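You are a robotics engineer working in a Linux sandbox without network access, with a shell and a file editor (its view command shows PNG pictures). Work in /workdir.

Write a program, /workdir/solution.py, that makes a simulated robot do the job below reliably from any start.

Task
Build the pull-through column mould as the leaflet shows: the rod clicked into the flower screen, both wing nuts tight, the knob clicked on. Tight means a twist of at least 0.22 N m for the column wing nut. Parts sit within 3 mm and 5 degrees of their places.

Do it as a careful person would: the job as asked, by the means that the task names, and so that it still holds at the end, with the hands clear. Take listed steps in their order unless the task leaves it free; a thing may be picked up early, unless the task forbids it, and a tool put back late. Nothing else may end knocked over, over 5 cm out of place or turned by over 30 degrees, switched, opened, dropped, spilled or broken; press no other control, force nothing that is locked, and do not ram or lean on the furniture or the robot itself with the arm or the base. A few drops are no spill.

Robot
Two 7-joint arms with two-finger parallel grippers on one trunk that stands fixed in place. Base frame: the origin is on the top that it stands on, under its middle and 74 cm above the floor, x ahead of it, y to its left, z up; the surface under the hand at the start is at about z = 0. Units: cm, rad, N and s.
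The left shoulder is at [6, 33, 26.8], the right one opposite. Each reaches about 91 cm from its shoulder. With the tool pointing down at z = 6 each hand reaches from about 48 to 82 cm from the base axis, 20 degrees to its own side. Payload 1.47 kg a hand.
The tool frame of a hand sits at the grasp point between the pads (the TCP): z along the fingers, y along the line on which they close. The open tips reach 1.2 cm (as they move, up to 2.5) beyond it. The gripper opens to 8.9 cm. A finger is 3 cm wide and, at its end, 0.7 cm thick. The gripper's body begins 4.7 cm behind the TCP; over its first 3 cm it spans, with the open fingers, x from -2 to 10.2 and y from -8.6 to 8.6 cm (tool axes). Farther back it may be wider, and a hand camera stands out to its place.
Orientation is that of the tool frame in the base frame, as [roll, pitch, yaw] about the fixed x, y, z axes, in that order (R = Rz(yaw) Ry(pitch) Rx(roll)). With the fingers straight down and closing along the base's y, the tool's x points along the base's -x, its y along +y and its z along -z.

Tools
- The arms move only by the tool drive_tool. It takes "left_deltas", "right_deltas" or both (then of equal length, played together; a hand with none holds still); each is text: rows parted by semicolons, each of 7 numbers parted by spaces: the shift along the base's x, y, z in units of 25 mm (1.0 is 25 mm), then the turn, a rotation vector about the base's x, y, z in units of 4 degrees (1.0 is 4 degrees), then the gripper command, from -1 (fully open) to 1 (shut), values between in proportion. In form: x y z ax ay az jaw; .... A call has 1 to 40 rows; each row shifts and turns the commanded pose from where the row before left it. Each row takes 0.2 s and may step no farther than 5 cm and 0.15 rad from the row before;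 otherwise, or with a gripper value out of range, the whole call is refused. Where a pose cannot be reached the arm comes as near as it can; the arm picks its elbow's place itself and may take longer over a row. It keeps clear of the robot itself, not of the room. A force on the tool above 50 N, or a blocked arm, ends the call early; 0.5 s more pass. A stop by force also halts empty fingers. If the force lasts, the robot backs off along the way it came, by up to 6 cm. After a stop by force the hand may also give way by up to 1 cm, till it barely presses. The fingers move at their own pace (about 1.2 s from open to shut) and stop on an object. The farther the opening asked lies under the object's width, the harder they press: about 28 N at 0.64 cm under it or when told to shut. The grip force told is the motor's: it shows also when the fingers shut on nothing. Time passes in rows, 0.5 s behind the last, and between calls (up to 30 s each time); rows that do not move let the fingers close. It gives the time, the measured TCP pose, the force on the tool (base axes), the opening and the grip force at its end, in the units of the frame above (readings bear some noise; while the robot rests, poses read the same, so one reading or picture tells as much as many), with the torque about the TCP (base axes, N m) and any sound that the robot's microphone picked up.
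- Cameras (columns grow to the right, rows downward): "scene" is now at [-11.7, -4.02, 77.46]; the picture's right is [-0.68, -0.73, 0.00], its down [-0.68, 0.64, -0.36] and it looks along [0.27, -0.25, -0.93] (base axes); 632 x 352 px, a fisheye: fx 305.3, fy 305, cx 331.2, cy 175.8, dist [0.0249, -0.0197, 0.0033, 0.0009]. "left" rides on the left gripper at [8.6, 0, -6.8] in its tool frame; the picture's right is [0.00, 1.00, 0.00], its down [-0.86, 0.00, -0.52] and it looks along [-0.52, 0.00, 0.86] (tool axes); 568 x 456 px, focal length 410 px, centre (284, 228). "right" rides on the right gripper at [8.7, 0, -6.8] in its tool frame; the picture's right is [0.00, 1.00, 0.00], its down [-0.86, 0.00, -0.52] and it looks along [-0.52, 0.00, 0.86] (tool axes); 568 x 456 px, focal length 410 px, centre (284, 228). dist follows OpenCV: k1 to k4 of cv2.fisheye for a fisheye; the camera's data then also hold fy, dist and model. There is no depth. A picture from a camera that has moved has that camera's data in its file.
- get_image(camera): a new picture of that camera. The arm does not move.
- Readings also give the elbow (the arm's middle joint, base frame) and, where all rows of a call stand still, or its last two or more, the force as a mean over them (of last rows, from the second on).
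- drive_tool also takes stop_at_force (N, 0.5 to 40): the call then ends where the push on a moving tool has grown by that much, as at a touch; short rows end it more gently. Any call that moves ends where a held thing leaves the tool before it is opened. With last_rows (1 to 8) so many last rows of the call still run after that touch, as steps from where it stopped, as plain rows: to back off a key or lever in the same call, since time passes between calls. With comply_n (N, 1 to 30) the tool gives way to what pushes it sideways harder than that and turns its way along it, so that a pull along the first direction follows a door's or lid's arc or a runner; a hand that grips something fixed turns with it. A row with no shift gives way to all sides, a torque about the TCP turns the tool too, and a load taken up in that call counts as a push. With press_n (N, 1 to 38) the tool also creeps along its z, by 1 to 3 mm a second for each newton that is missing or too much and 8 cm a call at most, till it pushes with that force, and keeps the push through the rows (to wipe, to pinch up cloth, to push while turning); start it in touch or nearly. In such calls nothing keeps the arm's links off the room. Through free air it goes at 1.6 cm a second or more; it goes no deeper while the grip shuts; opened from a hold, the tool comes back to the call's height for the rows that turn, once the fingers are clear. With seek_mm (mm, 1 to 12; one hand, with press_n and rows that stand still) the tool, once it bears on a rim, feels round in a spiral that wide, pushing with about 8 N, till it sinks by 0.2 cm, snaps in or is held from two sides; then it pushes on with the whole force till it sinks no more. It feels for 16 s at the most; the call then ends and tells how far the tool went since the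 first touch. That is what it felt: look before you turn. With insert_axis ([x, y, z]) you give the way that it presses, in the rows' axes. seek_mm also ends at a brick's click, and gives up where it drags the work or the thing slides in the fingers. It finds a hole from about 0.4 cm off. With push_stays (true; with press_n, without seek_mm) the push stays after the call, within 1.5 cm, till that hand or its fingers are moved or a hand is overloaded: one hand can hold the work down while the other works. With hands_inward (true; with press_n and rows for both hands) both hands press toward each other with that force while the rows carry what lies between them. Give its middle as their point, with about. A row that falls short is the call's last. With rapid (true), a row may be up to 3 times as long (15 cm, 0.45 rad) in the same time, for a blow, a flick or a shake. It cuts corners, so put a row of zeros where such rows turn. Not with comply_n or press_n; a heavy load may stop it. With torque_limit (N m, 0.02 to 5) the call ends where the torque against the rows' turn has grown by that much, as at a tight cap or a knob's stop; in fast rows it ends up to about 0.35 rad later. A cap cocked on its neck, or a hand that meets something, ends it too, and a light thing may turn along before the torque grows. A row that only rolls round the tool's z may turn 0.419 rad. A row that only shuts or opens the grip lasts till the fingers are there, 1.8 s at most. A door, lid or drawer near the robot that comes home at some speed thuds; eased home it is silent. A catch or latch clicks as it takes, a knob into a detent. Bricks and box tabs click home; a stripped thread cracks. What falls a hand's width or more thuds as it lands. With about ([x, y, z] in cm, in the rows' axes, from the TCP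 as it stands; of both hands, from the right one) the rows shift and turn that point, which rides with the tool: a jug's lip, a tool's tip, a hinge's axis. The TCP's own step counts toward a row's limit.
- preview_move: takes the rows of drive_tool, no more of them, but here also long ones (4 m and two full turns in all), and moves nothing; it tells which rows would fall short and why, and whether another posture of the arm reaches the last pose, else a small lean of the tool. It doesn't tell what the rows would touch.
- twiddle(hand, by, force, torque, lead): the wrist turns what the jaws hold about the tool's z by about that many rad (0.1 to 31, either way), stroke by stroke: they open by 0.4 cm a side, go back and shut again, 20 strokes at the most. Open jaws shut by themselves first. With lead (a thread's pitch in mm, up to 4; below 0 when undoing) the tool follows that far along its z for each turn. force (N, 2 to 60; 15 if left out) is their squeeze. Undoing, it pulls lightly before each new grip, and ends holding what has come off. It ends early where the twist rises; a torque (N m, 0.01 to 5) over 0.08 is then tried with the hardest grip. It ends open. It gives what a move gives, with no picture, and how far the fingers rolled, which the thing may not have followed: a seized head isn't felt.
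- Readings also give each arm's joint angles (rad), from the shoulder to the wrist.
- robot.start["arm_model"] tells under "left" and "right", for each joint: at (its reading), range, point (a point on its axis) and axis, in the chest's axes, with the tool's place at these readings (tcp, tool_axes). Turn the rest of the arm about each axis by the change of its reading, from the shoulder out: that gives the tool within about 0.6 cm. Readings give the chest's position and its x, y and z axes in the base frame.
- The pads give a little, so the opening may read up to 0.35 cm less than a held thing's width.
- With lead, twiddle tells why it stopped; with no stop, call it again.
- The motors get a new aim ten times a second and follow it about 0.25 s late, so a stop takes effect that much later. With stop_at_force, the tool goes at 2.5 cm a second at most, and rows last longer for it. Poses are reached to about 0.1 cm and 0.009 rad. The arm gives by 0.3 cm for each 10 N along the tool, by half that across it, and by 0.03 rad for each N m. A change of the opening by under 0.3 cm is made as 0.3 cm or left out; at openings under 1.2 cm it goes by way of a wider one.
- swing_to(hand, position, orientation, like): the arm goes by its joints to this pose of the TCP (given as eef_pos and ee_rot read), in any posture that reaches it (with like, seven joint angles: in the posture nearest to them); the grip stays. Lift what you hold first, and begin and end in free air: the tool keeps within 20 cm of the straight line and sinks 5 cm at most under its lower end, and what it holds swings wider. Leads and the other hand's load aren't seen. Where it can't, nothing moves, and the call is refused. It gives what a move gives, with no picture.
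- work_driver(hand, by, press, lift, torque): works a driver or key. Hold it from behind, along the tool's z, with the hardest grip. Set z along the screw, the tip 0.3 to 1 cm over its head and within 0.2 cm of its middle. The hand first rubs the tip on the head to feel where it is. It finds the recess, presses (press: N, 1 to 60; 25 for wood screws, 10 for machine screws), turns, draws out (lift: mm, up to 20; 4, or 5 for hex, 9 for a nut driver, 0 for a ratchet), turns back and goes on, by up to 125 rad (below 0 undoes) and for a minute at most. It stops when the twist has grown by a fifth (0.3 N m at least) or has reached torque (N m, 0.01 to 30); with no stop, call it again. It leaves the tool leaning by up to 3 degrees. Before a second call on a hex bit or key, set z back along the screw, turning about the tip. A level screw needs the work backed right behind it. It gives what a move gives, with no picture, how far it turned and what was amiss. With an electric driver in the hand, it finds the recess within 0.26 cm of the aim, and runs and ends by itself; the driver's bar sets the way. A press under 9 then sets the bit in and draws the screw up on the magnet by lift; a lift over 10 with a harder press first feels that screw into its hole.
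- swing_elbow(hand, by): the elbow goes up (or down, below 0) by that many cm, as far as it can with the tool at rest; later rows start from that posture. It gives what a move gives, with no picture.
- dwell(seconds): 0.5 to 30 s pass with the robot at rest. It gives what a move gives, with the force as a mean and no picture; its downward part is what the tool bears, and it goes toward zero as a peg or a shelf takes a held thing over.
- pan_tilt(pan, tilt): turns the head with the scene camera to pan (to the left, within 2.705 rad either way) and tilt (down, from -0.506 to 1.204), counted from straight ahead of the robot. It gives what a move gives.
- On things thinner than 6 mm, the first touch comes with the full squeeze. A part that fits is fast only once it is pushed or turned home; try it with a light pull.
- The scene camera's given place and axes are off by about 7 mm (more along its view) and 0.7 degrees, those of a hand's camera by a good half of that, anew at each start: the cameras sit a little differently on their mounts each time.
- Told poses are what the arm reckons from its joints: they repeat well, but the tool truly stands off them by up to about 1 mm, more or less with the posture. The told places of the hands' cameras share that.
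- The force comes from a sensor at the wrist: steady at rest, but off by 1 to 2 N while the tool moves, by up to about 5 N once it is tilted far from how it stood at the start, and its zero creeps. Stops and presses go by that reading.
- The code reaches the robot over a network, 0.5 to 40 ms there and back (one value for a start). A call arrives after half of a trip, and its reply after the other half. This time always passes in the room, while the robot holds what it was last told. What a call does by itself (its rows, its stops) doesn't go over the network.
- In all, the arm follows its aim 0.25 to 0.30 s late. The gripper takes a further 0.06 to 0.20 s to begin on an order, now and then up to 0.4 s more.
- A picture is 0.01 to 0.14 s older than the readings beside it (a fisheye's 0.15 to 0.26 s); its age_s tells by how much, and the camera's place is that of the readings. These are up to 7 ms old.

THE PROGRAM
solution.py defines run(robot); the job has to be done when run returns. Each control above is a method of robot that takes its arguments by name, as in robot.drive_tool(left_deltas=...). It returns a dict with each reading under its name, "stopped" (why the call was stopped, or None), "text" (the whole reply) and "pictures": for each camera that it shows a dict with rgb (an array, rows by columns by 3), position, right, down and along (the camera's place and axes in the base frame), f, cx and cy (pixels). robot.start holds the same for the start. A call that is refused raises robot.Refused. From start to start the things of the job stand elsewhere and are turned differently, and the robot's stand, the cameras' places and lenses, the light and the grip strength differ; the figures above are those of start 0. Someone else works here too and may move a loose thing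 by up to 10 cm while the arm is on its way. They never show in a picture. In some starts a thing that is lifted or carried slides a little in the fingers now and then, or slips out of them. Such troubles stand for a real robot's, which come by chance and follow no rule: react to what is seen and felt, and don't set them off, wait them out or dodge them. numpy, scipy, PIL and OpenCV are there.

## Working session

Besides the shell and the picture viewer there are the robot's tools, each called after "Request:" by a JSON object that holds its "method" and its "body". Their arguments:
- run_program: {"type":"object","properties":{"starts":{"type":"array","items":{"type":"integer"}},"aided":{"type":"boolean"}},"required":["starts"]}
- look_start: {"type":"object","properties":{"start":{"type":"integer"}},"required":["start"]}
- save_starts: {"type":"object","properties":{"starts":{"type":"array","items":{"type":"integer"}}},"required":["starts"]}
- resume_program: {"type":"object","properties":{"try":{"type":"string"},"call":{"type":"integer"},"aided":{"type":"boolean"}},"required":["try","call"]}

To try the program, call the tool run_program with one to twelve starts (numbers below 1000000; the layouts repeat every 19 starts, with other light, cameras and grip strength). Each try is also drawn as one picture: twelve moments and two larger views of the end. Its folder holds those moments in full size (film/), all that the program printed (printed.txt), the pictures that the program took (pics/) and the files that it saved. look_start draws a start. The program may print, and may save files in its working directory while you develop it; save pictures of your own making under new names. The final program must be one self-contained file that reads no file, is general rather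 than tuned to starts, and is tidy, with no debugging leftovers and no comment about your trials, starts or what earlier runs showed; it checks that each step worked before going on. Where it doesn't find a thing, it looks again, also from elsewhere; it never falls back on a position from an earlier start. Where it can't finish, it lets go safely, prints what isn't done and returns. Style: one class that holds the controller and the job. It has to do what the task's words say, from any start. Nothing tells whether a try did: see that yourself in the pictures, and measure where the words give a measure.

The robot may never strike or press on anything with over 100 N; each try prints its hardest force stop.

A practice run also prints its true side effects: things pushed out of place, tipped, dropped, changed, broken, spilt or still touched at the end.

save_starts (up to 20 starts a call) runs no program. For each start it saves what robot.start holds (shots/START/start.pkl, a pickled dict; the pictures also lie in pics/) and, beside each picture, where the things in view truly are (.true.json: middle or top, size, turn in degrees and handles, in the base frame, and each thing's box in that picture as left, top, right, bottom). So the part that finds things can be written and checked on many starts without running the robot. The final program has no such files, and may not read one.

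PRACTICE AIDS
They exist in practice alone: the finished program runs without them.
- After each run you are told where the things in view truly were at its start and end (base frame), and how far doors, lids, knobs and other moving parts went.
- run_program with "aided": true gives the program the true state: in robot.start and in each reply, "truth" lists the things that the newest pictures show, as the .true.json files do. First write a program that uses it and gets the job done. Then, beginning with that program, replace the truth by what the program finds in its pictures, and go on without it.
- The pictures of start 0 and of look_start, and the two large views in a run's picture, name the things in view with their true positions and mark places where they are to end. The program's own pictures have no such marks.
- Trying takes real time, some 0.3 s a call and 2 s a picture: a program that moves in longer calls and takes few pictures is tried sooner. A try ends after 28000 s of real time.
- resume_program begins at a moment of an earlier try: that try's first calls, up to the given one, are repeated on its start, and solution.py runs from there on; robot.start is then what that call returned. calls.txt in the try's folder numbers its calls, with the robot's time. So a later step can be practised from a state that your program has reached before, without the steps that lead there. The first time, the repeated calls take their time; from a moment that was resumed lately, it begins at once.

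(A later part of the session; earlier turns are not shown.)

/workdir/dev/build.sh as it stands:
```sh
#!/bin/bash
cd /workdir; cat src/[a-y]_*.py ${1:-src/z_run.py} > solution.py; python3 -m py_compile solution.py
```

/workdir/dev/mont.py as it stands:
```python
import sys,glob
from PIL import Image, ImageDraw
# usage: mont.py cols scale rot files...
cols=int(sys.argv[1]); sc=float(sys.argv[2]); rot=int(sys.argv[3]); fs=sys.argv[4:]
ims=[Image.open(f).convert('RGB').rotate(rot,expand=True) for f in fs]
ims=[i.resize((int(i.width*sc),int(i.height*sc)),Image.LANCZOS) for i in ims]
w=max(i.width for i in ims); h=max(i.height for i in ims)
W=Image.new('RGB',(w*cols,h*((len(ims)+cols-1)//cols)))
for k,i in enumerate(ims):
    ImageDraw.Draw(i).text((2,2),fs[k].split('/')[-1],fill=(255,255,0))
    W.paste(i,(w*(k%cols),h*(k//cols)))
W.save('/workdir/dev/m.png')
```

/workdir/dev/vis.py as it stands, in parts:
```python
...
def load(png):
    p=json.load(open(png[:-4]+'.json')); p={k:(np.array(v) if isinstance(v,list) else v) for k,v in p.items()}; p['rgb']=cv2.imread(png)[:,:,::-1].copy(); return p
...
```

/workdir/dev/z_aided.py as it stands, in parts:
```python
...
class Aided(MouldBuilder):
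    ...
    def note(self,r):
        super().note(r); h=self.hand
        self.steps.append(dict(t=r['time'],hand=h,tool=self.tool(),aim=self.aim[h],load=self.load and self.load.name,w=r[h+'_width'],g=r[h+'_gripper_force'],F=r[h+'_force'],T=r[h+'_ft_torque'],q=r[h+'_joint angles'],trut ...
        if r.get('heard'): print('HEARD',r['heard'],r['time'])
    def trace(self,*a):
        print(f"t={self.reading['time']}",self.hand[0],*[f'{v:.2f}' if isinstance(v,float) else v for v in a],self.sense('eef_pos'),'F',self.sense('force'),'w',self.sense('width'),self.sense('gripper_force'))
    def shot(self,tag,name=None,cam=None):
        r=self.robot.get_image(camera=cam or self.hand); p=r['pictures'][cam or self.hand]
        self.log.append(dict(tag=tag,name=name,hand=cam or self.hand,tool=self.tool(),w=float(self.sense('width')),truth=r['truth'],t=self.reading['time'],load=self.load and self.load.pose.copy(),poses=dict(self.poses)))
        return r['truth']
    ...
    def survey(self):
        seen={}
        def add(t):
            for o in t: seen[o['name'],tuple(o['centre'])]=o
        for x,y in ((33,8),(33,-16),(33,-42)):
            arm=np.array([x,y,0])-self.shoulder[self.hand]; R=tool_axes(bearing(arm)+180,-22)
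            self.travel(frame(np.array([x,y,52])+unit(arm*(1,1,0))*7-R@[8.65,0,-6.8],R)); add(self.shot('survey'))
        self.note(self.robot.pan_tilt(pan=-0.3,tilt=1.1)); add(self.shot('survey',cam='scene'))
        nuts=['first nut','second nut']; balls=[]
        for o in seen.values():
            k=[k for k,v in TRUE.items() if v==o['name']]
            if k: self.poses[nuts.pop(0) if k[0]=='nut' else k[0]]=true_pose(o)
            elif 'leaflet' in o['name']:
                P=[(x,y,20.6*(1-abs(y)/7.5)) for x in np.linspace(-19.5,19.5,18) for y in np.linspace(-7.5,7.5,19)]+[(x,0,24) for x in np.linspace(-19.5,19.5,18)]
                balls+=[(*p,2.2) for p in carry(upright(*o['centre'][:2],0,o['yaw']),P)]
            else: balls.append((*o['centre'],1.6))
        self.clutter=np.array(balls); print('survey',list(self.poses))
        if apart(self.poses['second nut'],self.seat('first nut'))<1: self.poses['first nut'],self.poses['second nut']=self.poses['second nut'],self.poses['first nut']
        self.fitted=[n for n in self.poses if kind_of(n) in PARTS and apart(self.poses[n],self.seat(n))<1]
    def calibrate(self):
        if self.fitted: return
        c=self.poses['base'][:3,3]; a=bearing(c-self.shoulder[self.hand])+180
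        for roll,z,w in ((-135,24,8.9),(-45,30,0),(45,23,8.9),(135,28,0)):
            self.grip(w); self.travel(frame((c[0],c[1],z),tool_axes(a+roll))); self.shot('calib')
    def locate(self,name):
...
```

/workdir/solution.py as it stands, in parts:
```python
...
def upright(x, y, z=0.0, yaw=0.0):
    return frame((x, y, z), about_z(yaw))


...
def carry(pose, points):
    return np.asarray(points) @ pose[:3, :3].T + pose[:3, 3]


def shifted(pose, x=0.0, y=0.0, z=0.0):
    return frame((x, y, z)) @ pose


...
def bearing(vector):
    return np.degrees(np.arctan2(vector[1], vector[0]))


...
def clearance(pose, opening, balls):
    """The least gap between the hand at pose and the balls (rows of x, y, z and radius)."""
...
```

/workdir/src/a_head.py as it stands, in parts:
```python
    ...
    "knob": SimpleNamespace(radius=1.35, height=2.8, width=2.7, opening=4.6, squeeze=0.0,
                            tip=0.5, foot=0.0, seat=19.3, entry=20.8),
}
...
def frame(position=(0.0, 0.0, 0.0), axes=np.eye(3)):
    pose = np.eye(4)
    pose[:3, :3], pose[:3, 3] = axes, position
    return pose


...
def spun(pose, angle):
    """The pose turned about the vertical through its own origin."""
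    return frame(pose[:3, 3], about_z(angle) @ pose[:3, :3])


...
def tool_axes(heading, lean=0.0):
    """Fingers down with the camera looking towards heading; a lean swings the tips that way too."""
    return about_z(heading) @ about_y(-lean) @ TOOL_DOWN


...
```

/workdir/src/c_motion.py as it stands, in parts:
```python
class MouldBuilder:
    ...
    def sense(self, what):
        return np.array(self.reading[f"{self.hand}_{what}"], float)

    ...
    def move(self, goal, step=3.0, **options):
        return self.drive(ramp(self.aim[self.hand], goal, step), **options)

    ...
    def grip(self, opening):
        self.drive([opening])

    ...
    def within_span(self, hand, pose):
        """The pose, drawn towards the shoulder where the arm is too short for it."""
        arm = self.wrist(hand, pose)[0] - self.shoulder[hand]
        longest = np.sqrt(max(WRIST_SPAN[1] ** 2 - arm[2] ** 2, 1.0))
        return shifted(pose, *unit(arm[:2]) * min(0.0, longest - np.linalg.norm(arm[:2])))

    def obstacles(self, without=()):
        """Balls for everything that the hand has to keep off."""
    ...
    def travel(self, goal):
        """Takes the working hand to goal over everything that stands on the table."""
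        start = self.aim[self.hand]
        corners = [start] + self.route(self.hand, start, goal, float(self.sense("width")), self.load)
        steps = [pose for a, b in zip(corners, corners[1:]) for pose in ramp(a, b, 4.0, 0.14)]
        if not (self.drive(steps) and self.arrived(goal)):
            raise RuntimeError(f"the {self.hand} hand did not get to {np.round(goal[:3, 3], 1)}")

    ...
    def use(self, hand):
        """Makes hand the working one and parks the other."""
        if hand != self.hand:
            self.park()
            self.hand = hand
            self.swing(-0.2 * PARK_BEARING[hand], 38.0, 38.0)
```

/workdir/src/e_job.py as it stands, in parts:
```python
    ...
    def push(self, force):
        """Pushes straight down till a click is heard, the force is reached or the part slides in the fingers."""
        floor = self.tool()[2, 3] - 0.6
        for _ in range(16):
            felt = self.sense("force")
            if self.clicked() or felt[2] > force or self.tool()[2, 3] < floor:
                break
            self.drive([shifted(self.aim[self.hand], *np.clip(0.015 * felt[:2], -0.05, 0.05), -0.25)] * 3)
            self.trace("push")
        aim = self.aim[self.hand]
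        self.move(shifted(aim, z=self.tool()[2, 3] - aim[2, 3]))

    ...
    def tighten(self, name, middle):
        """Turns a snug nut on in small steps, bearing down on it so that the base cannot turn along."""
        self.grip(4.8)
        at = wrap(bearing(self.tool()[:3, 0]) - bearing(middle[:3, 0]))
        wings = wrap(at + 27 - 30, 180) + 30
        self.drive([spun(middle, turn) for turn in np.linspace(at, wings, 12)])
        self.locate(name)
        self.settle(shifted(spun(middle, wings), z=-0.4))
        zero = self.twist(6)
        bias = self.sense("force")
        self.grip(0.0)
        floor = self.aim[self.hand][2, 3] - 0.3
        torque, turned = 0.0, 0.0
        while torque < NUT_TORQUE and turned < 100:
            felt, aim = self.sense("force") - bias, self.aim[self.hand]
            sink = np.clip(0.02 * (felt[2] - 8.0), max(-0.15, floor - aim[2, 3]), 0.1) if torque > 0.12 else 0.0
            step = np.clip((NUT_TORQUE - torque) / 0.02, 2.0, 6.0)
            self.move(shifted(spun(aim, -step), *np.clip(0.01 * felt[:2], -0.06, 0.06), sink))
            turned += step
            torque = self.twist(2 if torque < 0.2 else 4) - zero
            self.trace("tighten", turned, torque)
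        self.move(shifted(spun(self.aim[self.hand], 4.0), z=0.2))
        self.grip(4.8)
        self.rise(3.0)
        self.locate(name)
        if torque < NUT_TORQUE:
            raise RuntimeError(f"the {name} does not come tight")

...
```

View /workdir/dev/m.png

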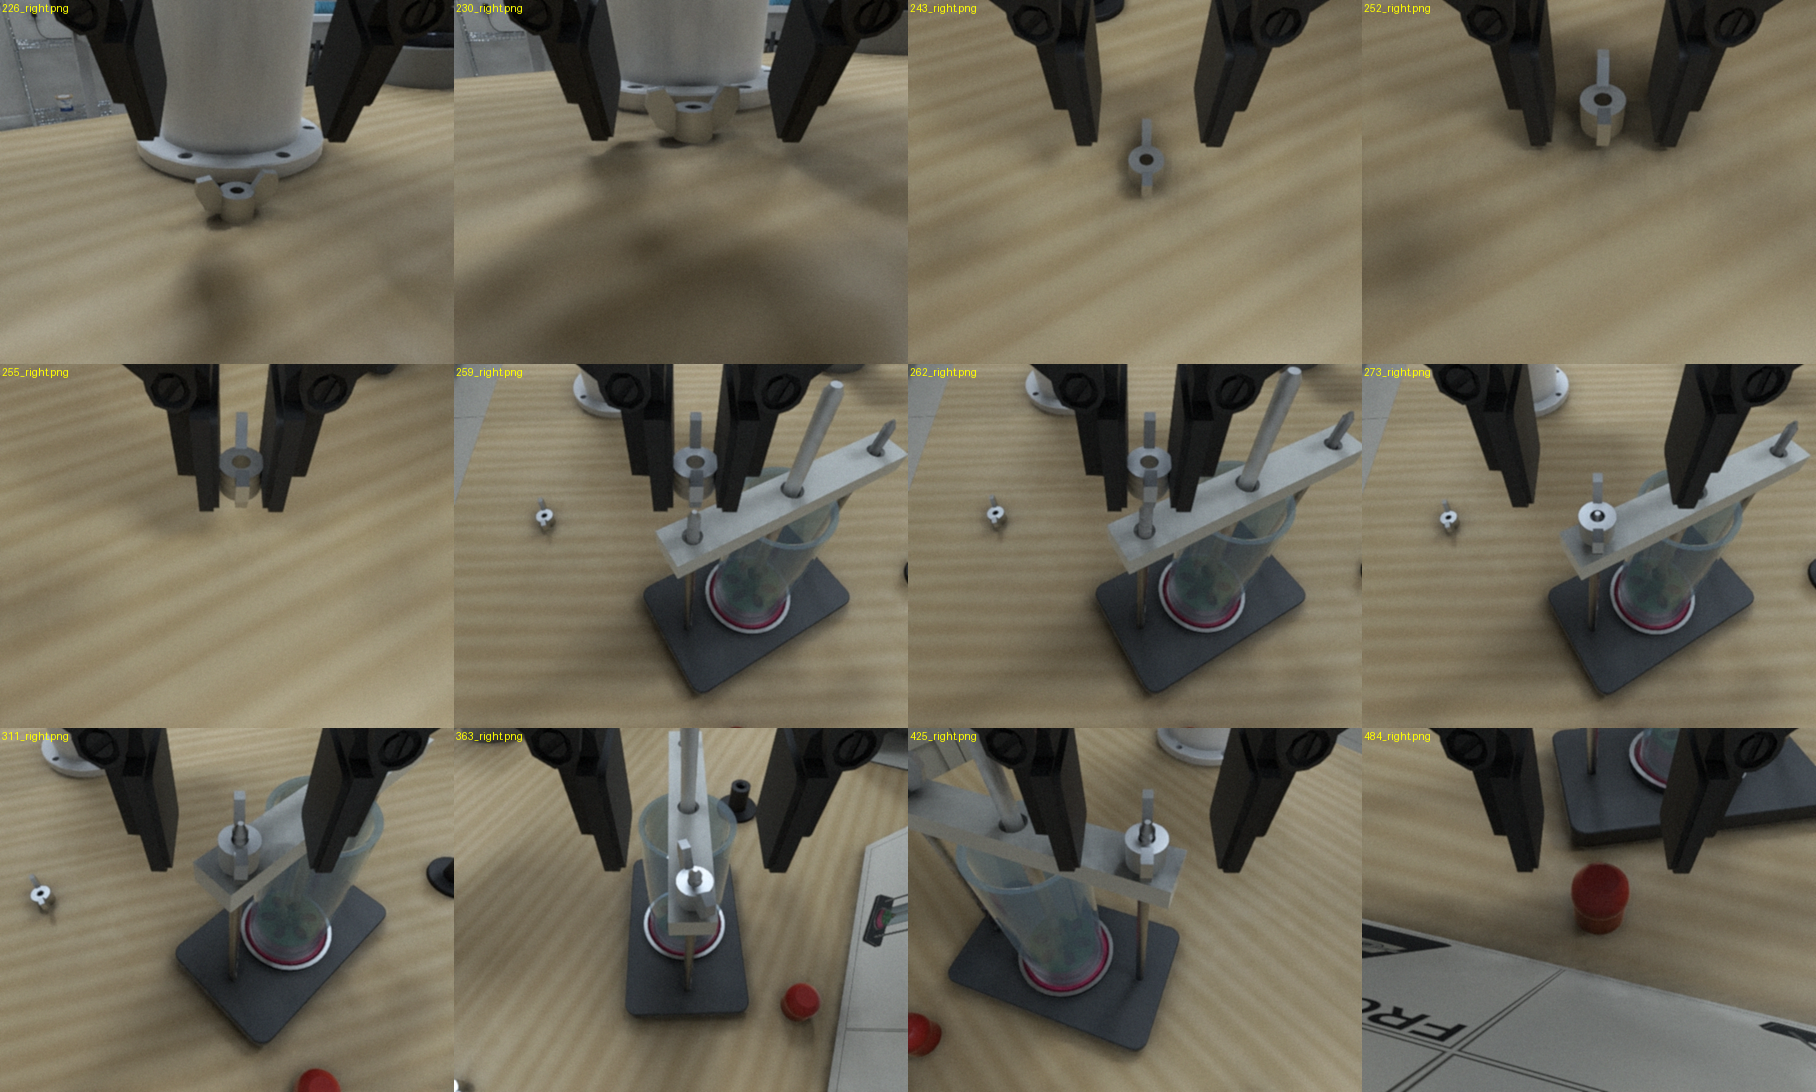

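```bash
cd /workdir && python3 - <<'E'
import pickle,numpy as np
from solution import *
np.set_printoptions(precision=2,suppress=True)
log,steps=pickle.load(open('runs/018_start0/log.pkl','rb'))
for s in steps[-22:]:
    print(s['t'],s['hand'],s['tool'][:3,3],round(bearing(-s['tool'][:3,0])),s['w'],s['F'],s['T'],(s['stopped'] or '')[:30])
o=[o for o in log[1]['truth'] if 'leaflet' in o['name']]; print(o); o=o[0]
P=[(x,y,20.6*(1-abs(y)/7.5)) for x in np.linspace(-19.5,19.5,18) for y in np.linspace(-7.5,7.5,19)]
B=np.array([(*p,2.2) for p in carry(upright(*o['centre'][:2],0,o['yaw']),P)])
print(clearance(steps[-2]['tool'],4.6,B),clearance(shifted(steps[-2]['tool'],z=-1.5),4.6,B))
E
ls runs/018_start0/pics/*.png; python3 dev/mont.py 2 1.4 0 runs/018_start0/film/$(ls runs/018_start0/film | tail -1) runs/018_start0/pics/$(ls runs/018_start0/pics | tail -1)
```

```text
662.9 right [ 50.19 -24.67   4.6 ] -166 4.56 [-0.4, 0.6, -0.4] [-0.06, -0.07, 0.01] stopped in row 6 (right hand):
663.6 right [ 50.2  -24.58   7.4 ] -166 4.56 [-0.2, -0.1, -0.4] [0.05, -0.05, 0.01] 
664.5 right [ 50.2  -24.59   7.36] -166 4.56 [-0.6, 0.0, -0.6] [0.02, -0.09, 0.0] 
666.8 right [ 50.2  -24.62   7.41] -166 4.56 [-0.9, 0.0, -0.4] [0.02, -0.14, 0.01] 
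667.6 right [ 50.15 -24.61   6.42] -166 4.56 [-0.6, 0.2, -0.4] [-0.01, -0.1, 0.0] 
669.7 right [ 50.29 -24.57   4.15] -166 4.56 [-1.5, 0.3, 0.5] [-0.01, -0.33, 0.01] stopped in row 7 (right hand):
670.6 right [ 50.06 -24.61   7.18] -166 4.56 [-1.1, 0.5, -1.0] [-0.06, -0.15, -0.01] 
671.5 right [ 50.11 -24.63   7.21] -166 4.56 [-0.7, 0.2, -0.6] [-0.01, -0.12, -0.01] 
673.9 right [ 50.14 -24.59   7.24] -166 4.56 [-0.5, 0.2, -0.4] [-0.01, -0.08, 0.0] 
674.6 right [ 50.08 -24.65   6.18] -166 4.56 [-0.8, 0.4, -0.7] [-0.04, -0.12, 0.01] 
676.7 right [ 50.14 -24.6    3.98] -166 4.56 [-1.2, 0.4, 0.4] [-0.01, -0.26, -0.01] stopped in row 7 (right hand):
677.6 right [ 50.17 -24.64   7.23] -166 4.56 [-0.9, 0.1, -0.6] [0.01, -0.14, 0.01] 
678.5 right [ 50.19 -24.63   7.22] -166 4.56 [-0.8, 0.2, -0.5] [-0.02, -0.14, 0.0] 
680.9 right [ 50.18 -24.62   7.26] -166 4.56 [-0.8, 0.4, -0.5] [-0.05, -0.15, 0.0] 
681.6 right [ 50.12 -24.59   6.25] -166 4.56 [-0.7, 0.3, -0.7] [-0.03, -0.13, 0.0] 
683.7 right [ 50.18 -24.55   4.03] -166 4.56 [-2.1, 0.2, 0.5] [0.01, -0.33, 0.03] stopped in row 7 (right hand):
684.6 right [ 50.21 -24.69   7.31] -166 4.56 [-0.6, 0.5, -0.4] [-0.06, -0.11, 0.0] 
685.5 right [ 50.21 -24.68   7.29] -166 4.56 [-0.8, 0.3, -0.6] [-0.03, -0.12, -0.01] 
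687.9 right [ 50.2  -24.63   7.36] -166 4.56 [-0.7, 0.4, -0.4] [-0.05, -0.12, 0.0] 
688.6 right [ 50.16 -24.72   6.28] -166 4.56 [-0.8, 0.3, -0.5] [-0.03, -0.13, -0.01] 
690.8 right [ 50.19 -24.62   3.97] -166 4.56 [-1.4, 0.1, -0.1] [0.0, -0.22, -0.01] stopped in row 7 (right hand):
691.7 right [ 50.19 -24.63   7.29] -166 4.56 [-0.9, 0.2, -0.6] [-0.01, -0.14, 0.0] 
[]
runs/018_start0/pics/486_right.png
runs/018_start0/pics/488_right.png
runs/018_start0/pics/490_right.png
runs/018_start0/pics/492_scene.png
runs/018_start0/pics/496_right.png
runs/018_start0/pics/503_right.png
runs/018_start0/pics/510_right.png
runs/018_start0/pics/517_right.png
runs/018_start0/pics/525_right.png
runs/018_start0/pics/532_right.pngTraceback (most recent call last):
  File "<stdin>", line 7, in <module>
IndexError: list index out of range
```

View /workdir/dev/m.png

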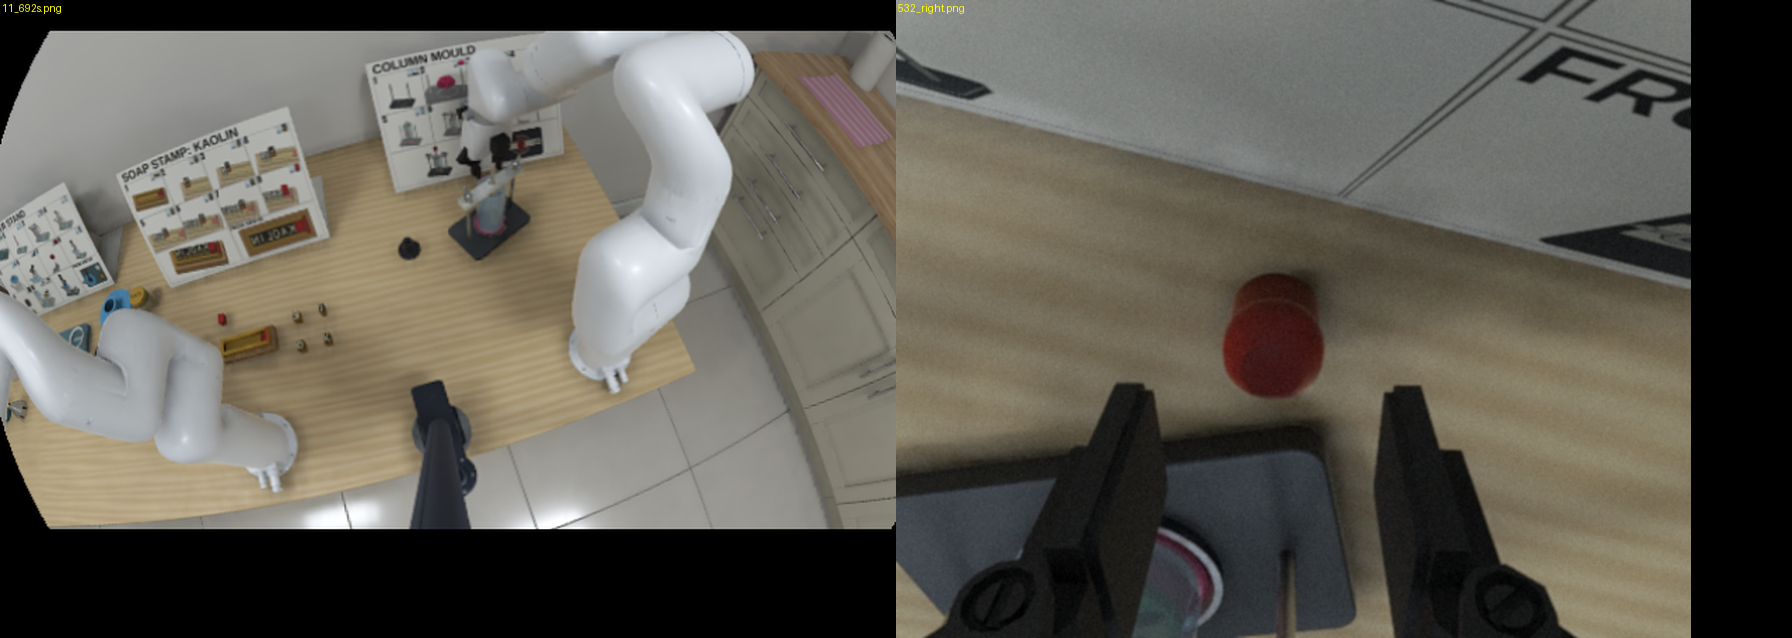

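```bash
cd /workdir && python3 - <<'E'
import pickle,numpy as np
for r in ('016','017','018'):
    log,steps=pickle.load(open(f'runs/{r}_start0/log.pkl','rb'))
    for l in log[:4]: print(r,[(o['name'],o['centre'],o['size'],o['yaw']) for o in l['truth'] if 'leaflet' in o['name']])
from solution import *
o=dict(centre=[63.2,-25.2],yaw=-90)
P=[(x,y,20.6*(1-abs(y)/7.5)) for x in np.linspace(-19.5,19.5,18) for y in np.linspace(-7.5,7.5,19)]
B=np.array([(*p,2.2) for p in carry(upright(*o['centre'][:2],0,o['yaw']),P)])
print(clearance(steps[-2]['tool'],4.6,B),clearance(shifted(steps[-2]['tool'],z=-1.5),4.6,B))
E
```

```text
016 []
016 []
016 []
016 []
017 []
017 []
017 []
017 []
018 []
018 []
018 []
018 []
-3.0042566763451424 -3.0012566783451424
```

```bash
cd /workdir && python3 - <<'E'
import pickle,numpy as np,json,collections
log,steps=pickle.load(open(f'runs/016_start0/log.pkl','rb'))
print(collections.Counter(o['name'] for s in steps for o in s['truth']))
print([o['name'] for o in log[3]['truth']])
print([o for o in json.load(open('shots/0/pics/000_scene.true.json'))['things'] if 'leaflet' in o['name']])
import glob
for s in range(19):
    seen={}
    for c in ['scene','left','right']:
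        for o in json.load(open(f'shots/{s}/pics/000_{c}.true.json'))['things']: seen[o['name']]=o
    print(s,[(n[:6],o['centre'],o['size'],o['yaw']) for n,o in seen.items() if 'leaflet' in n])
E
```

```text
Counter({'column wing nut': 159, 'column mould base': 129, 'silicone end plug': 129, 'flower screen': 129, 'mould tube': 129, 'guide bar': 129, 'pull rod': 129, 'pull knob': 129, 'rod rest': 121, 'column mould leaflet': 105, 'letter k block': 65, 'letter e block': 46, 'blender stand base': 44, 'letter o block': 37, 'stamp holder': 26, 'soap stamp leaflet': 18, 'letter i block': 12, 'lock wedge': 9, 'holder arm': 6})
['column mould base', 'silicone end plug', 'flower screen', 'mould tube', 'guide bar', 'pull rod', 'pull knob', 'column wing nut', 'column wing nut', 'blender stand base']
[{'name': 'column mould leaflet', 'centre': [63.2, -25.2, 13.3], 'size': [42.0, 19.3, 26.5], 'yaw': -90.0, 'tilt': 0, 'foot_top_z': [0.0, 26.5], 'box': [140, -31, 294, 126]}]
0 [('column', [63.2, -25.2, 13.3], [42.0, 19.3, 26.5], -90.0)]
1 [('column', [65.1, -14.3, 13.3], [42.0, 19.3, 26.5], -90.0), ('soap s', [56.7, 33.5, 13.3], [42.0, 19.3, 26.5], -90.0)]
2 [('column', [64.5, -12.1, 13.3], [42.0, 19.3, 26.5], -92.0)]
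3 [('column', [61.3, -7.9, 13.3], [42.0, 19.3, 26.5], -89.0), ('soap s', [56.7, 43.5, 13.3], [42.0, 19.3, 26.5], -90.0)]
4 [('column', [58.6, -12.0, 13.3], [42.0, 19.3, 26.5], -92.0)]
5 [('column', [64.9, -22.1, 13.3], [42.0, 19.3, 26.5], -90.0)]
6 [('soap s', [51.7, 28.5, 13.3], [42.0, 19.3, 26.5], -90.0), ('column', [58.2, -30.3, 13.3], [42.0, 19.3, 26.5], -87.0)]
7 [('column', [64.3, -17.9, 13.3], [42.0, 19.3, 26.5], -90.0), ('soap s', [56.7, 33.5, 13.3], [42.0, 19.3, 26.5], -90.0)]
8 [('column', [59.8, -25.2, 13.3], [42.0, 19.3, 26.5], -91.0), ('soap s', [51.7, 28.5, 13.3], [42.0, 19.3, 26.5], -90.0)]
9 [('column', [63.8, -13.1, 13.3], [42.0, 19.3, 26.5], -89.0)]
10 [('soap s', [56.7, 23.5, 13.3], [42.0, 19.3, 26.5], -90.0), ('column', [62.6, -31.8, 13.3], [42.0, 19.3, 26.5], -93.0)]
11 [('column', [64.2, -10.0, 13.3], [42.0, 19.3, 26.5], -90.0)]
12 [('column', [64.2, -20.8, 13.3], [42.0, 19.3, 26.5], -88.0)]
13 [('column', [59.2, -10.0, 13.3], [42.0, 19.3, 26.5], -90.0)]
14 [('column', [59.7, -15.1, 13.3], [42.0, 19.3, 26.5], -89.0), ('soap s', [51.7, 38.5, 13.3], [42.0, 19.3, 26.5], -90.0)]
15 [('column', [63.6, -23.1, 13.3], [42.0, 19.3, 26.5], -86.0)]
16 [('column', [61.5, -5.2, 13.3], [42.0, 19.3, 26.5], -91.0)]
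17 [('column', [64.2, -20.0, 13.3], [42.0, 19.3, 26.5], -90.0), ('soap s', [56.7, 33.5, 13.3], [42.0, 19.3, 26.5], -90.0)]
18 [('column', [57.4, -15.5, 13.3], [42.0, 19.3, 26.5], -93.0)]
```

```bash
cd /workdir && python3 - <<'E'
z=open('dev/z_aided.py').read()
z=z.replace("for x,y in ((33,8),(33,-16),(33,-42)):","for x,y in ((24,-50),(42,-42),(27,-22),(42,-14),(38,10),(20,6)):")
z=z.replace("        nuts=['first nut'","        add([o for s in self.steps+[self.robot.start] for o in s['truth'] if 'leaflet' in o['name']])\n        print([k for k in seen if 'leaf' in k[0]])\n        nuts=['first nut'")
z=z.replace("        self.note(self.robot.pan_tilt(pan=-0.3,tilt=1.1)); add(self.shot('survey',cam='scene'))\n","")
z=z.replace("        for x,y in ((24,-50)","        self.note(self.robot.pan_tilt(pan=-0.2,tilt=1.0)); add(self.shot('survey',cam='scene'))\n        for x,y in ((24,-50)")
z=z.replace("""    def calibrate(self):
        if self.fitted: return
""","""    def use(self,hand):
        super().use(hand)
        if self.poses and hand not in self.mount: self.calibrate()
    def calibrate(self):
        self.mount[self.hand]=1
""").replace("((-135,24,8.9),(-45,30,0),(45,23,8.9),(135,28,0))","((-135,24,8.9),(-45,31,1.6),(45,24,4.8),(135,31,8.9))")
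z=z.replace("self.grip(w); self.travel(frame((c[0],c[1],z),tool_axes(a+roll))); self.shot('calib')","""p=self.within_span(self.hand,frame((c[0],c[1],z),tool_axes(a+roll)))
            while clearance(p,w,self.obstacles())<2.5: p=self.within_span(self.hand,shifted(p,z=1))
            self.grip(w); self.travel(p); self.shot('calib')""")
open('dev/z_aided.py','w').write(z)
s=open('src/e_job.py').read()
s=s.replace('            self.trace("tighten", turned, torque)\n','').replace("        self.move(shifted(spun(self.aim[self.hand], 4.0), z=0.2))","        self.trace('tight', turned, torque)\n        self.move(shifted(spun(self.aim[self.hand], 4.0), z=0.2))")
s=s.replace('''            self.trace("push")
        aim =''','''        self.trace("push")
        aim =''')
open('src/e_job.py','w').write(s)
E
dev/build.sh dev/z_aided.py
```

```text
(no output)
```

Request:
{"method": "resume_program", "body": {"try": "017_start0", "call": 430, "aided": true}}

```text
start 0: the program ran to its end; ended at 776 s after 111 calls; force stops 0; side effects: none; picture: runs/019_start0/film.png
truly, at the start (base frame, cm): column mould base middle [38.9, -21.6, 8.5], turned -66.0 degrees; silicone end plug middle [14.7, -19.4, 1.0], turned 129.0 degrees; flower screen middle [24.1, -10.0, 1.1], turned 160.0 degrees; mould tube middle [38.2, 9.7, 6.0], turned -138.0 degrees; guide bar middle [39.7, -39.1, 0.6], turned -5.0 degrees; pull rod middle [38.5, -3.7, 9.0], turned -62.0 degrees; pull knob middle [50.2, -24.6, 1.4], turned -151.0 degrees; column wing nut middle [19.4, -32.5, 1.0], turned -132.0 degrees; rod rest middle [38.5, -3.7, 1.8], turned -62.0 degrees; letter i block middle [29.8, 16.5, 1.2], turned -90.0 degrees; column mould leaflet middle [63.2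, -25.2, 13.3], turned -90.0 degrees; letter k block middle [23.3, 16.5, 1.2], turned 90.0 degrees; letter e block middle [29.8, 22.0, 1.2], turned -90.0 degrees; letter o block middle [23.3, 22.0, 1.2], turned -90.0 degrees
truly, at the end (base frame, cm): column mould base middle [38.9, -21.6, 8.5], turned -66.0 degrees; silicone end plug middle [39.0, -21.6, 2.4], turned 174.0 degrees; flower screen middle [38.9, -21.6, 4.2], turned -170.0 degrees; mould tube middle [38.9, -21.7, 7.8], turned -80.0 degrees; guide bar middle [38.9, -21.6, 14.4], turned 113.0 degrees; pull rod middle [38.9, -21.6, 12.3], turned -81.0 degrees; pull knob middle [38.9, -21.6, 20.8], turned 54.0 degrees; column wing nut middle [36.5, -16.2, 16.0], turned -171.0 degrees; column wing nut middle [41.4, -27.1, 16.0], turned 131.0 degrees; column mould leaflet middle [63.2, -25.2, 13.3], turned -90.0 degrees; rod rest middle [38.5, -3.7, 1.8], turned -62.0 degrees; holder arm middle [35.3, 73.3, 0.7], turned -180.0 degrees; blender stand base middle [36.8, 94.8, 1.5], turned -90.0 degrees
[('column mould leaflet', (63.2, -25.2, 13.3)), ('soap stamp leaflet', (56.7, 33.5, 13.3))]
survey ['base', 'plug', 'screen', 'tube', 'bar', 'rod', 'first nut', 'rest', 'knob', 'second nut']
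t=679.6 r grip knob (0, 0.0) False [ 38.8  -21.59  31.03] F [-0.9  0.2 -0.6] w 8.88 0.0
t=717.9 r gap knob 0.22 [ 38.91 -21.62  22.57] F [-0.9  0.  -0.1] w 2.67 27.6
t=723.9 r gap knob 0.23 [ 38.9  -21.62  22.56] F [-1.2  0.1  0. ] w 2.67 28.0
t=729.2 r gap knob 0.25 [ 39.11 -21.61  22.58] F [-1.2 -0.2  0.6] w 2.67 28.1
t=737.4 r gap knob 0.23 [ 38.99 -21.38  22.58] F [-1.1  0.1  0.4] w 2.67 28.6
t=742.7 r gap knob 0.21 [ 38.8  -21.46  22.57] F [-0.7 -0.4  0.4] w 2.67 27.7
t=750.9 r gap knob 0.25 [ 38.81 -21.58  22.57] F [-0.7 -0.1  0.5] w 2.67 27.5
t=759.0 r gap knob 0.34 [ 38.86 -21.72  22.59] F [-0.3  0.3  0.7] w 2.67 28.2
t=767.3 r gap knob 0.20 [ 39.04 -21.71  22.56] F [-0.8  0.5  0.2] w 2.67 27.9
HEARD snap 771.8
t=771.8 r push [ 39.08 -21.68  22.4 ] F [-3.6 -0.7 15.4] w 2.67 27.6
done ['plug', 'screen', 'tube', 'bar', 'rod', 'first nut', 'second nut', 'knob'] 179
```

```bash
cd /workdir && sed -i 's/seat=19.3, entry=20.8/seat=19.5, entry=20.8/' src/a_head.py && python3 - <<'E'
z=open('dev/z_aided.py').read()
z=z.replace("        print([k for k in seen if 'leaf' in k[0]])\n","").replace("; print('survey',list(self.poses))","")
z=z.replace("""self.sense('eef_pos'),'F',self.sense('force'),'w',self.sense('width'),self.sense('gripper_force'))""","""*(['F',self.sense('force')] if a[0] in('push','tight') else []))""")
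open('dev/z_aided.py','w').write(z)
E
dev/build.sh dev/z_aided.py
```

```text
(no output)
```

Request:
{"method": "run_program", "body": {"starts": [1,2,3,4,5,6], "aided": true}}

```text
start 1: the program ran to its end; ended at 668 s after 449 calls; force stops 0; side effects: none; picture: runs/020_start1/film.png
truly, at the start (base frame, cm): column mould base middle [36.6, -22.2, 8.5], turned -94.0 degrees; silicone end plug middle [12.0, -19.5, 1.0], turned 147.0 degrees; flower screen middle [48.6, -20.4, 1.1], turned -41.0 degrees; mould tube middle [31.7, 10.9, 6.0], turned 99.0 degrees; guide bar middle [47.1, -43.4, 0.6], turned 178.0 degrees; pull rod middle [33.2, -3.1, 9.0], turned -92.0 degrees; pull knob middle [47.6, -13.2, 1.4], turned -4.0 degrees; column wing nut middle [26.7, -36.3, 1.0], turned -150.0 degrees; column mould leaflet middle [65.1, -14.3, 13.3], turned -90.0 degrees; rod rest middle [33.2, -3.1, 1.8], turned -92.0 degrees; letter k block middle [23.3, 16.5, 1.2], turned 90.0 degrees; letter e block middle [29.8, 22.0, 1.2], turned -90.0 degrees; letter o block middle [23.3, 22.0, 1.2], turned -90.0 degrees; soap stamp leaflet middle [56.7, 33.5, 13.3], turned -90.0 degrees
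truly, at the end (base frame, cm): column mould base middle [36.6, -22.2, 8.5], turned -94.0 degrees; silicone end plug middle [36.6, -22.2, 2.4], turned 146.0 degrees; flower screen middle [36.6, -22.2, 4.2], turned -49.0 degrees; mould tube middle [36.7, -22.2, 7.8], turned 100.0 degrees; guide bar middle [36.7, -22.1, 14.4], turned -94.0 degrees; pull rod middle [36.6, -22.2, 12.3], turned -109.0 degrees; pull knob middle [36.6, -22.2, 20.8], turned -19.0 degrees; column wing nut middle [36.2, -28.2, 16.0], turned -17.0 degrees; column wing nut middle [37.0, -16.2, 16.0], turned 161.0 degrees; column mould leaflet middle [65.1, -14.3, 13.3], turned -90.0 degrees; rod rest middle [33.2, -3.1, 1.8], turned -92.0 degrees; holder arm middle [35.3, 73.3, 0.7], turned 180.0 degrees; blender stand base middle [36.8, 94.7, 1.5], turned -90.0 degrees
t=87.1 l grip plug (0, 0.0) False
t=120.8 l gap plug 0.07
t=122.9 l grip screen (0, 0.0) False
t=145.1 l gap screen 0.05
t=147.3 l grip rod (-10, 0.0) False
t=173.9 l gap rod 0.06
HEARD snap 180.9
t=180.9 l push F [-1.4  1.8 16.2]
t=184.0 l grip tube (-35.0, 0.0) False
t=219.2 l gap tube 0.02
t=231.7 r grip bar (18, 0.0) False
t=265.9 r gap bar 0.01
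t=268.0 r grip first nut (0, 0.0) False
t=297.1 r gap first nut 0.06
t=399.1 r strokes 12
t=449.7 r tight 51.29 0.38 F [1.2 0.3 5.6]
t=452.8 r grip second nut (0, 0.0) False
MOVED second nut [26.6 -9.5  0. ] [ 24.3 -13.1   0. ] tool [26.61 -9.5   6.41]
t=458.1 r grip second nut (0, 0.0) False
MOVED second nut [ 24.3 -13.1   0. ] [ 22.6 -15.8   0. ] tool [ 24.23 -13.12   6.45]
t=463.1 r grip second nut (0, 0.0) False
t=481.8 r gap second nut -0.03
t=584.5 r strokes 12
t=633.9 r tight 54.00 0.36 F [1.2 0.5 5.4]
t=636.9 r grip knob (0, 0.0) False
t=658.5 r gap knob 0.01
HEARD snap 663.2
t=663.2 r push F [-0.5 -0.4 15.8]
done ['plug', 'screen', 'rod', 'tube', 'bar', 'first nut', 'second nut', 'knob'] 1076

start 2: the program ran to its end; ended at 605 s after 417 calls; force stops 0; side effects: none; picture: runs/020_start2/film.png
truly, at the start (base frame, cm): column mould base middle [32.0, -8.8, 8.5], turned 126.0 degrees; silicone end plug middle [39.7, 21.3, 1.0], turned 64.0 degrees; flower screen middle [32.3, 5.3, 1.1], turned -157.0 degrees; mould tube middle [30.5, 16.0, 6.0], turned 14.0 degrees; guide bar middle [15.6, -24.4, 0.6], turned -175.0 degrees; pull rod middle [45.2, -3.9, 9.0], turned -100.0 degrees; pull knob middle [36.1, -22.7, 1.4], turned -157.0 degrees; column wing nut middle [46.9, -13.2, 1.0], turned 148.0 degrees; column wing nut middle [14.7, -6.0, 1.0], turned -23.0 degrees; column mould leaflet middle [64.5, -12.1, 13.3], turned -92.0 degrees; rod rest middle [45.2, -3.9, 1.8], turned -100.0 degrees; letter i block middle [29.8, 26.5, 1.2], turned -90.0 degrees
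truly, at the end (base frame, cm): column mould base middle [32.0, -8.8, 8.5], turned 126.0 degrees; silicone end plug middle [32.0, -8.8, 2.4], turned -24.0 degrees; flower screen middle [32.0, -8.8, 4.2], turned -114.0 degrees; mould tube middle [32.0, -8.8, 7.8], turned -10.0 degrees; guide bar middle [32.1, -8.8, 14.4], turned -54.0 degrees; pull rod middle [32.0, -8.8, 12.3], turned -99.0 degrees; pull knob middle [32.0, -8.8, 20.8], turned -121.0 degrees; column wing nut middle [28.5, -3.9, 16.0], turned 24.0 degrees; column wing nut middle [35.5, -13.6, 16.0], turned 143.0 degrees; rod rest middle [45.1, -3.9, 1.8], turned -100.0 degrees; holder arm middle [35.3, 83.3, 0.7], turned -180.0 degrees; kaolin dose jar middle [36.3, 71.5, 2.8], turned -90.0 degrees; column mould leaflet middle [64.5, -12.1, 13.3], turned -92.0 degrees
t=50.6 r grip plug (0, 0.0) False
t=84.3 r gap plug 0.01
t=86.5 r grip screen (0, 0.0) False
t=117.3 r gap screen 0.07
t=119.2 r grip rod (0, 0.0) False
t=139.5 r gap rod 0.03
HEARD snap 144.1
t=144.1 r push F [-0.4 -0.7 15.1]
t=147.2 r grip tube (-35.0, 0.0) False
t=177.7 r gap tube 0.01
t=180.1 r grip bar (26, 0.0) False
t=211.0 r gap bar 0.02
t=212.9 r grip first nut (0, 0.0) False
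t=239.2 r gap first nut 0.03
t=342.1 r strokes 12
t=387.3 r tight 54.96 0.36 F [-0.7 -0.7  6.1]
t=390.4 r grip second nut (0, 0.0) False
t=420.6 r gap second nut -0.01
t=520.8 r strokes 12
t=569.2 r tight 53.38 0.39 F [-2.4 -0.2  7.7]
t=572.3 r grip knob (0, 0.0) False
SLID knob 587.6 [ 0.05 -0.09 -0.06] 2
SLID knob 589.1 [-0.02  0.04 -0.  ] 2
t=596.0 r gap knob 0.07
HEARD snap 600.7
t=600.7 r push F [-0.5 -1.  15.2]
done ['plug', 'screen', 'rod', 'tube', 'bar', 'first nut', 'second nut', 'knob'] 1012

start 3: the program ran to its end; ended at 649 s after 442 calls; force stops 0; side effects: none; picture: runs/020_start3/film.png
truly, at the start (base frame, cm): column mould base middle [31.8, -7.7, 8.5], turned -12.0 degrees; silicone end plug middle [28.1, 7.3, 1.0], turned 78.0 degrees; flower screen middle [36.9, 3.4, 1.1], turned -78.0 degrees; mould tube middle [32.8, 17.4, 6.0], turned 138.0 degrees; guide bar middle [34.3, -28.2, 0.6], turned 32.0 degrees; pull rod middle [45.9, 2.4, 9.0], turned -100.0 degrees; pull knob middle [45.2, -12.1, 1.4], turned 97.0 degrees; column wing nut middle [20.4, -35.9, 1.0], turned -84.0 degrees; column wing nut middle [43.7, -20.0, 1.0], turned 19.0 degrees; rod rest middle [45.9, 2.4, 1.8], turned -100.0 degrees; column mould leaflet middle [61.3, -7.9, 13.3], turned -89.0 degrees; letter e block middle [29.8, 32.0, 1.2], turned -90.0 degrees; letter k block middle [23.3, 26.5, 1.2], turned 90.0 degrees; letter o block middle [23.3, 32.0, 1.2], turned -90.0 degrees; soap stamp leaflet middle [56.7, 43.5, 13.3], turned -90.0 degrees
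truly, at the end (base frame, cm): column mould base middle [31.8, -7.8, 8.5], turned -12.0 degrees; silicone end plug middle [31.8, -7.7, 2.4], turned 78.0 degrees; flower screen middle [31.8, -7.7, 4.2], turned -117.0 degrees; mould tube middle [31.8, -7.7, 7.8], turned 152.0 degrees; guide bar middle [31.8, -7.7, 14.4], turned -12.0 degrees; pull rod middle [31.8, -7.7, 12.3], turned -87.0 degrees; pull knob middle [31.8, -7.7, 20.8], turned 33.0 degrees; column wing nut middle [37.7, -9.0, 16.0], turned -6.0 degrees; column wing nut middle [25.9, -6.5, 16.0], turned 7.0 degrees; rod rest middle [45.9, 2.4, 1.8], turned -100.0 degrees; column mould leaflet middle [61.3, -7.9, 13.3], turned -89.0 degrees; holder arm middle [35.3, 83.3, 0.7], turned -180.0 degrees; kaolin dose jar middle [36.3, 71.5, 2.8], turned -90.0 degrees
t=50.0 r grip plug (0, 0.0) False
t=80.5 r gap plug 0.02
t=82.7 r grip screen (0, 0.0) False
t=106.7 r gap screen 0.02
t=108.8 r grip rod (0, 0.0) False
t=131.1 r gap rod 0.12
HEARD snap 135.7
t=135.7 r push F [-0.5 -1.1 15.2]
t=138.8 r grip tube (-35.0, 0.0) False
t=170.6 r gap tube 0.82
t=176.2 r gap tube 0.00
t=178.5 r grip bar (18, 0.0) False
t=209.6 r gap bar 0.00
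t=253.7 r grip first nut (26, 0.0) False
t=286.3 r gap first nut -0.02
t=388.5 r strokes 12
t=430.4 r tight 46.12 0.34 F [-1.1 -2.   4.5]
t=433.5 r grip second nut (-10, 0.0) False
t=457.9 r gap second nut -0.04
t=563.8 r strokes 12
t=611.5 r tight 54.08 0.37 F [-1.1  0.1  4.4]
t=615.1 r grip knob (0, 0.0) False
t=638.9 r gap knob 0.03
HEARD snap 644.7
t=644.7 r push F [-1.7 -1.1 17.3]
done ['plug', 'screen', 'rod', 'tube', 'bar', 'first nut', 'second nut', 'knob'] 1071

start 4: the program ran to its end; ended at 685 s after 449 calls; force stops 0; side effects: none; picture: runs/020_start4/film.png
truly, at the start (base frame, cm): column mould base middle [13.1, -14.5, 8.5], turned 170.0 degrees; silicone end plug middle [32.7, 6.2, 1.0], turned -44.0 degrees; flower screen middle [38.8, -18.8, 1.1], turned -66.0 degrees; mould tube middle [18.0, 12.1, 6.0], turned 114.0 degrees; guide bar middle [37.3, -38.6, 0.6], turned -165.0 degrees; pull rod middle [32.9, -3.1, 9.0], turned -114.0 degrees; column wing nut middle [33.1, -28.3, 1.0], turned 115.0 degrees; column wing nut middle [17.3, -29.9, 1.0], turned 95.0 degrees; column mould leaflet middle [58.6, -12.0, 13.3], turned -92.0 degrees; rod rest middle [32.9, -3.1, 1.8], turned -114.0 degrees; letter i block middle [24.8, 21.5, 1.2], turned -90.0 degrees
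truly, at the end (base frame, cm): column mould base middle [13.1, -14.5, 8.5], turned 170.0 degrees; silicone end plug middle [13.1, -14.5, 2.4], turned -54.0 degrees; flower screen middle [13.1, -14.5, 4.2], turned -55.0 degrees; mould tube middle [13.1, -14.5, 7.8], turned 140.0 degrees; guide bar middle [13.1, -14.5, 14.4], turned 170.0 degrees; pull rod middle [13.1, -14.5, 12.3], turned -146.0 degrees; pull knob middle [13.1, -14.5, 20.8], turned -85.0 degrees; column wing nut middle [7.2, -13.5, 16.0], turned -110.0 degrees; column wing nut middle [19.0, -15.6, 16.0], turned 14.0 degrees; blender stand base middle [31.8, 99.8, 1.5], turned -90.0 degrees; rod rest middle [32.9, -3.1, 1.8], turned -114.0 degrees
t=89.0 l grip plug (0, 0.0) False
MOVED plug [32.7  6.2  0. ] [35.8  7.9  0. ] tool [32.72  6.22  6.46]
t=97.5 l grip plug (0, 0.0) False
MOVED plug [35.8  7.9  0. ] [40.5 10.6  0. ] tool [35.79  7.95  6.42]
t=102.8 l grip plug (0, 0.0) False
t=132.8 l gap plug -0.03
t=135.0 l grip screen (0, 0.0) False
t=163.2 l gap screen 0.05
t=165.4 l grip rod (0, 0.0) False
t=189.2 l gap rod 0.01
HEARD snap 195.2
t=195.2 l push F [-0.3  1.2 16.8]
t=198.3 l grip tube (-35.0, 0.0) False
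t=231.7 l gap tube 0.05
t=244.2 r grip bar (-18, 0.0) False
t=274.6 r gap bar -0.01
t=276.8 r grip first nut (0, 0.0) False
t=304.1 r gap first nut 0.07
t=405.1 r strokes 12
t=451.4 r tight 47.12 0.35 F [-2.4 -0.8  6.4]
t=454.6 r grip second nut (30, 0.0) True
t=476.5 r grip second nut (0, 0.0) False
t=500.9 r gap second nut 0.06
t=605.4 r strokes 12
t=647.4 r tight 50.12 0.34 F [-1.7 -2.   5.3]
t=650.6 r grip knob (0, 0.0) False
t=675.6 r gap knob 0.02
HEARD snap 680.4
t=680.4 r push F [-1.1 -1.3 16.8]
done ['plug', 'screen', 'rod', 'tube', 'bar', 'first nut', 'second nut', 'knob'] 1105

start 5: the program ran to its end; ended at 603 s after 415 calls; force stops 0; side effects: none; picture: runs/020_start5/film.png
truly, at the start (base frame, cm): column mould base middle [39.9, -26.8, 8.5], turned 3.0 degrees; silicone end plug middle [22.5, 0.1, 1.0], turned 57.0 degrees; flower screen middle [39.7, -14.7, 1.1], turned 140.0 degrees; mould tube middle [40.8, 9.3, 6.0], turned 36.0 degrees; guide bar middle [17.0, -16.7, 0.6], turned 141.0 degrees; pull rod middle [37.8, -0.5, 9.0], turned -76.0 degrees; pull knob middle [44.0, -37.4, 1.4], turned -139.0 degrees; column wing nut middle [50.3, -11.8, 1.0], turned 150.0 degrees; column wing nut middle [32.8, -38.9, 1.0], turned 23.0 degrees; rod rest middle [37.8, -0.5, 1.8], turned -76.0 degrees; column mould leaflet middle [64.9, -22.1, 13.3], turned -90.0 degrees; letter k block middle [23.3, 21.5, 1.2], turned 90.0 degrees; letter e block middle [29.8, 27.0, 1.2], turned -90.0 degrees
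truly, at the end (base frame, cm): column mould base middle [39.8, -26.8, 8.5], turned 3.0 degrees; silicone end plug middle [39.9, -26.8, 2.4], turned -26.0 degrees; flower screen middle [39.9, -26.7, 4.2], turned 138.0 degrees; mould tube middle [39.9, -26.7, 7.8], turned 79.0 degrees; guide bar middle [39.8, -26.8, 14.4], turned 3.0 degrees; pull rod middle [39.9, -26.7, 12.3], turned -117.0 degrees; pull knob middle [39.9, -26.7, 20.8], turned -161.0 degrees; column wing nut middle [45.8, -26.5, 16.0], turned -29.0 degrees; column wing nut middle [33.9, -27.1, 16.0], turned -23.0 degrees; column mould leaflet middle [64.9, -22.1, 13.3], turned -90.0 degrees; holder arm middle [35.3, 78.3, 0.7], turned -180.0 degrees
t=53.2 r grip plug (0, 0.0) False
t=85.3 r gap plug 0.16
t=87.4 r grip screen (0, 0.0) False
t=111.6 r gap screen 0.03
t=113.7 r grip rod (0, 0.0) False
t=134.9 r gap rod 0.05
HEARD snap 139.6
t=139.6 r push F [-1.  -0.7 14.2]
t=142.6 r grip tube (-35.0, 0.0) False
t=174.2 r gap tube 0.76
t=179.7 r gap tube 0.02
t=182.0 r grip bar (26, 0.0) False
t=212.6 r gap bar 0.03
t=214.7 r grip first nut (0, 0.0) False
t=239.8 r gap first nut 0.05
t=342.0 r strokes 12
t=392.6 r tight 58.83 0.41 F [-2.2 -1.4  6.6]
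t=395.8 r grip second nut (0, 0.0) False
t=418.7 r gap second nut 0.06
t=522.2 r strokes 12
t=569.8 r tight 53.88 0.34 F [0.6 1.1 4.9]
t=573.5 r grip knob (0, 0.0) False
SLID knob 585.5 [-0.1   0.04 -0.03] 3
SLID knob 588.7 [ 0.06  0.01 -0.08] 3
SLID knob 590.2 [ 0.05 -0.03  0.06] 3
t=594.0 r gap knob 0.05
HEARD snap 598.6
t=598.6 r push F [-2.  -0.7 14.1]
done ['plug', 'screen', 'rod', 'tube', 'bar', 'first nut', 'second nut', 'knob'] 1039

start 6: the program ran to its end; ended at 186 s after 133 calls; force stops 0; side effects: none; picture: runs/020_start6/film.png
truly, at the start (base frame, cm): column mould base middle [26.5, -33.4, 8.5], turned 174.0 degrees; silicone end plug middle [12.1, -16.0, 1.0], turned 86.0 degrees; flower screen middle [33.9, 2.4, 1.1], turned 98.0 degrees; mould tube middle [24.1, 1.6, 6.0], turned -114.0 degrees; pull rod middle [37.2, -6.9, 9.0], turned -126.0 degrees; pull knob middle [39.5, -39.3, 1.4], turned 133.0 degrees; column wing nut middle [37.9, -22.7, 1.0], turned 35.0 degrees; column wing nut middle [26.1, -10.8, 1.0], turned -98.0 degrees; rod rest middle [37.2, -6.9, 1.8], turned -126.0 degrees; soap stamp leaflet middle [51.7, 28.5, 13.3], turned -90.0 degrees; column mould leaflet middle [58.2, -30.3, 13.3], turned -87.0 degrees; letter i block middle [24.8, 11.5, 1.2], turned -90.0 degrees; letter e block middle [24.8, 17.0, 1.2], turned -90.0 degrees; letter k block middle [18.3, 11.5, 1.2], turned 90.0 degrees
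truly, at the end (base frame, cm): column mould base middle [26.5, -33.4, 8.5], turned 174.0 degrees; silicone end plug middle [27.0, -20.9, 1.0], turned 30.0 degrees; flower screen middle [33.9, 2.4, 1.1], turned 98.0 degrees; mould tube middle [24.1, 1.6, 6.0], turned -114.0 degrees; pull rod middle [37.2, -6.9, 9.0], turned -126.0 degrees; column wing nut middle [37.9, -22.7, 1.0], turned 35.0 degrees; column wing nut middle [26.1, -10.8, 1.0], turned -98.0 degrees; rod rest middle [37.2, -6.9, 1.8], turned -126.0 degrees; column mould leaflet middle [58.2, -30.3, 13.3], turned -87.0 degrees; letter k block middle [18.3, 11.5, 1.2], turned 90.0 degrees; letter e block middle [24.8, 17.0, 1.2], turned -90.0 degrees; letter o block middle [18.3, 17.0, 1.2], turned -90.0 degrees; blender stand base middle [31.8, 89.8, 1.5], turned -90.0 degrees; stand blender shaft middle [21.8, 110.0, 9.0], turned -90.0 degrees
t=55.2 r grip plug (15, 0.0) True
t=78.7 r grip plug (0, 0.0) True
t=99.2 r grip plug (0, 0.0) True
t=120.7 r grip plug (0, 0.0) True
t=142.0 r grip plug (0, 0.0) True
t=164.2 r grip plug (0, 0.0) True
FAIL RuntimeError('could not get hold of the plug') None

done [] 205
```

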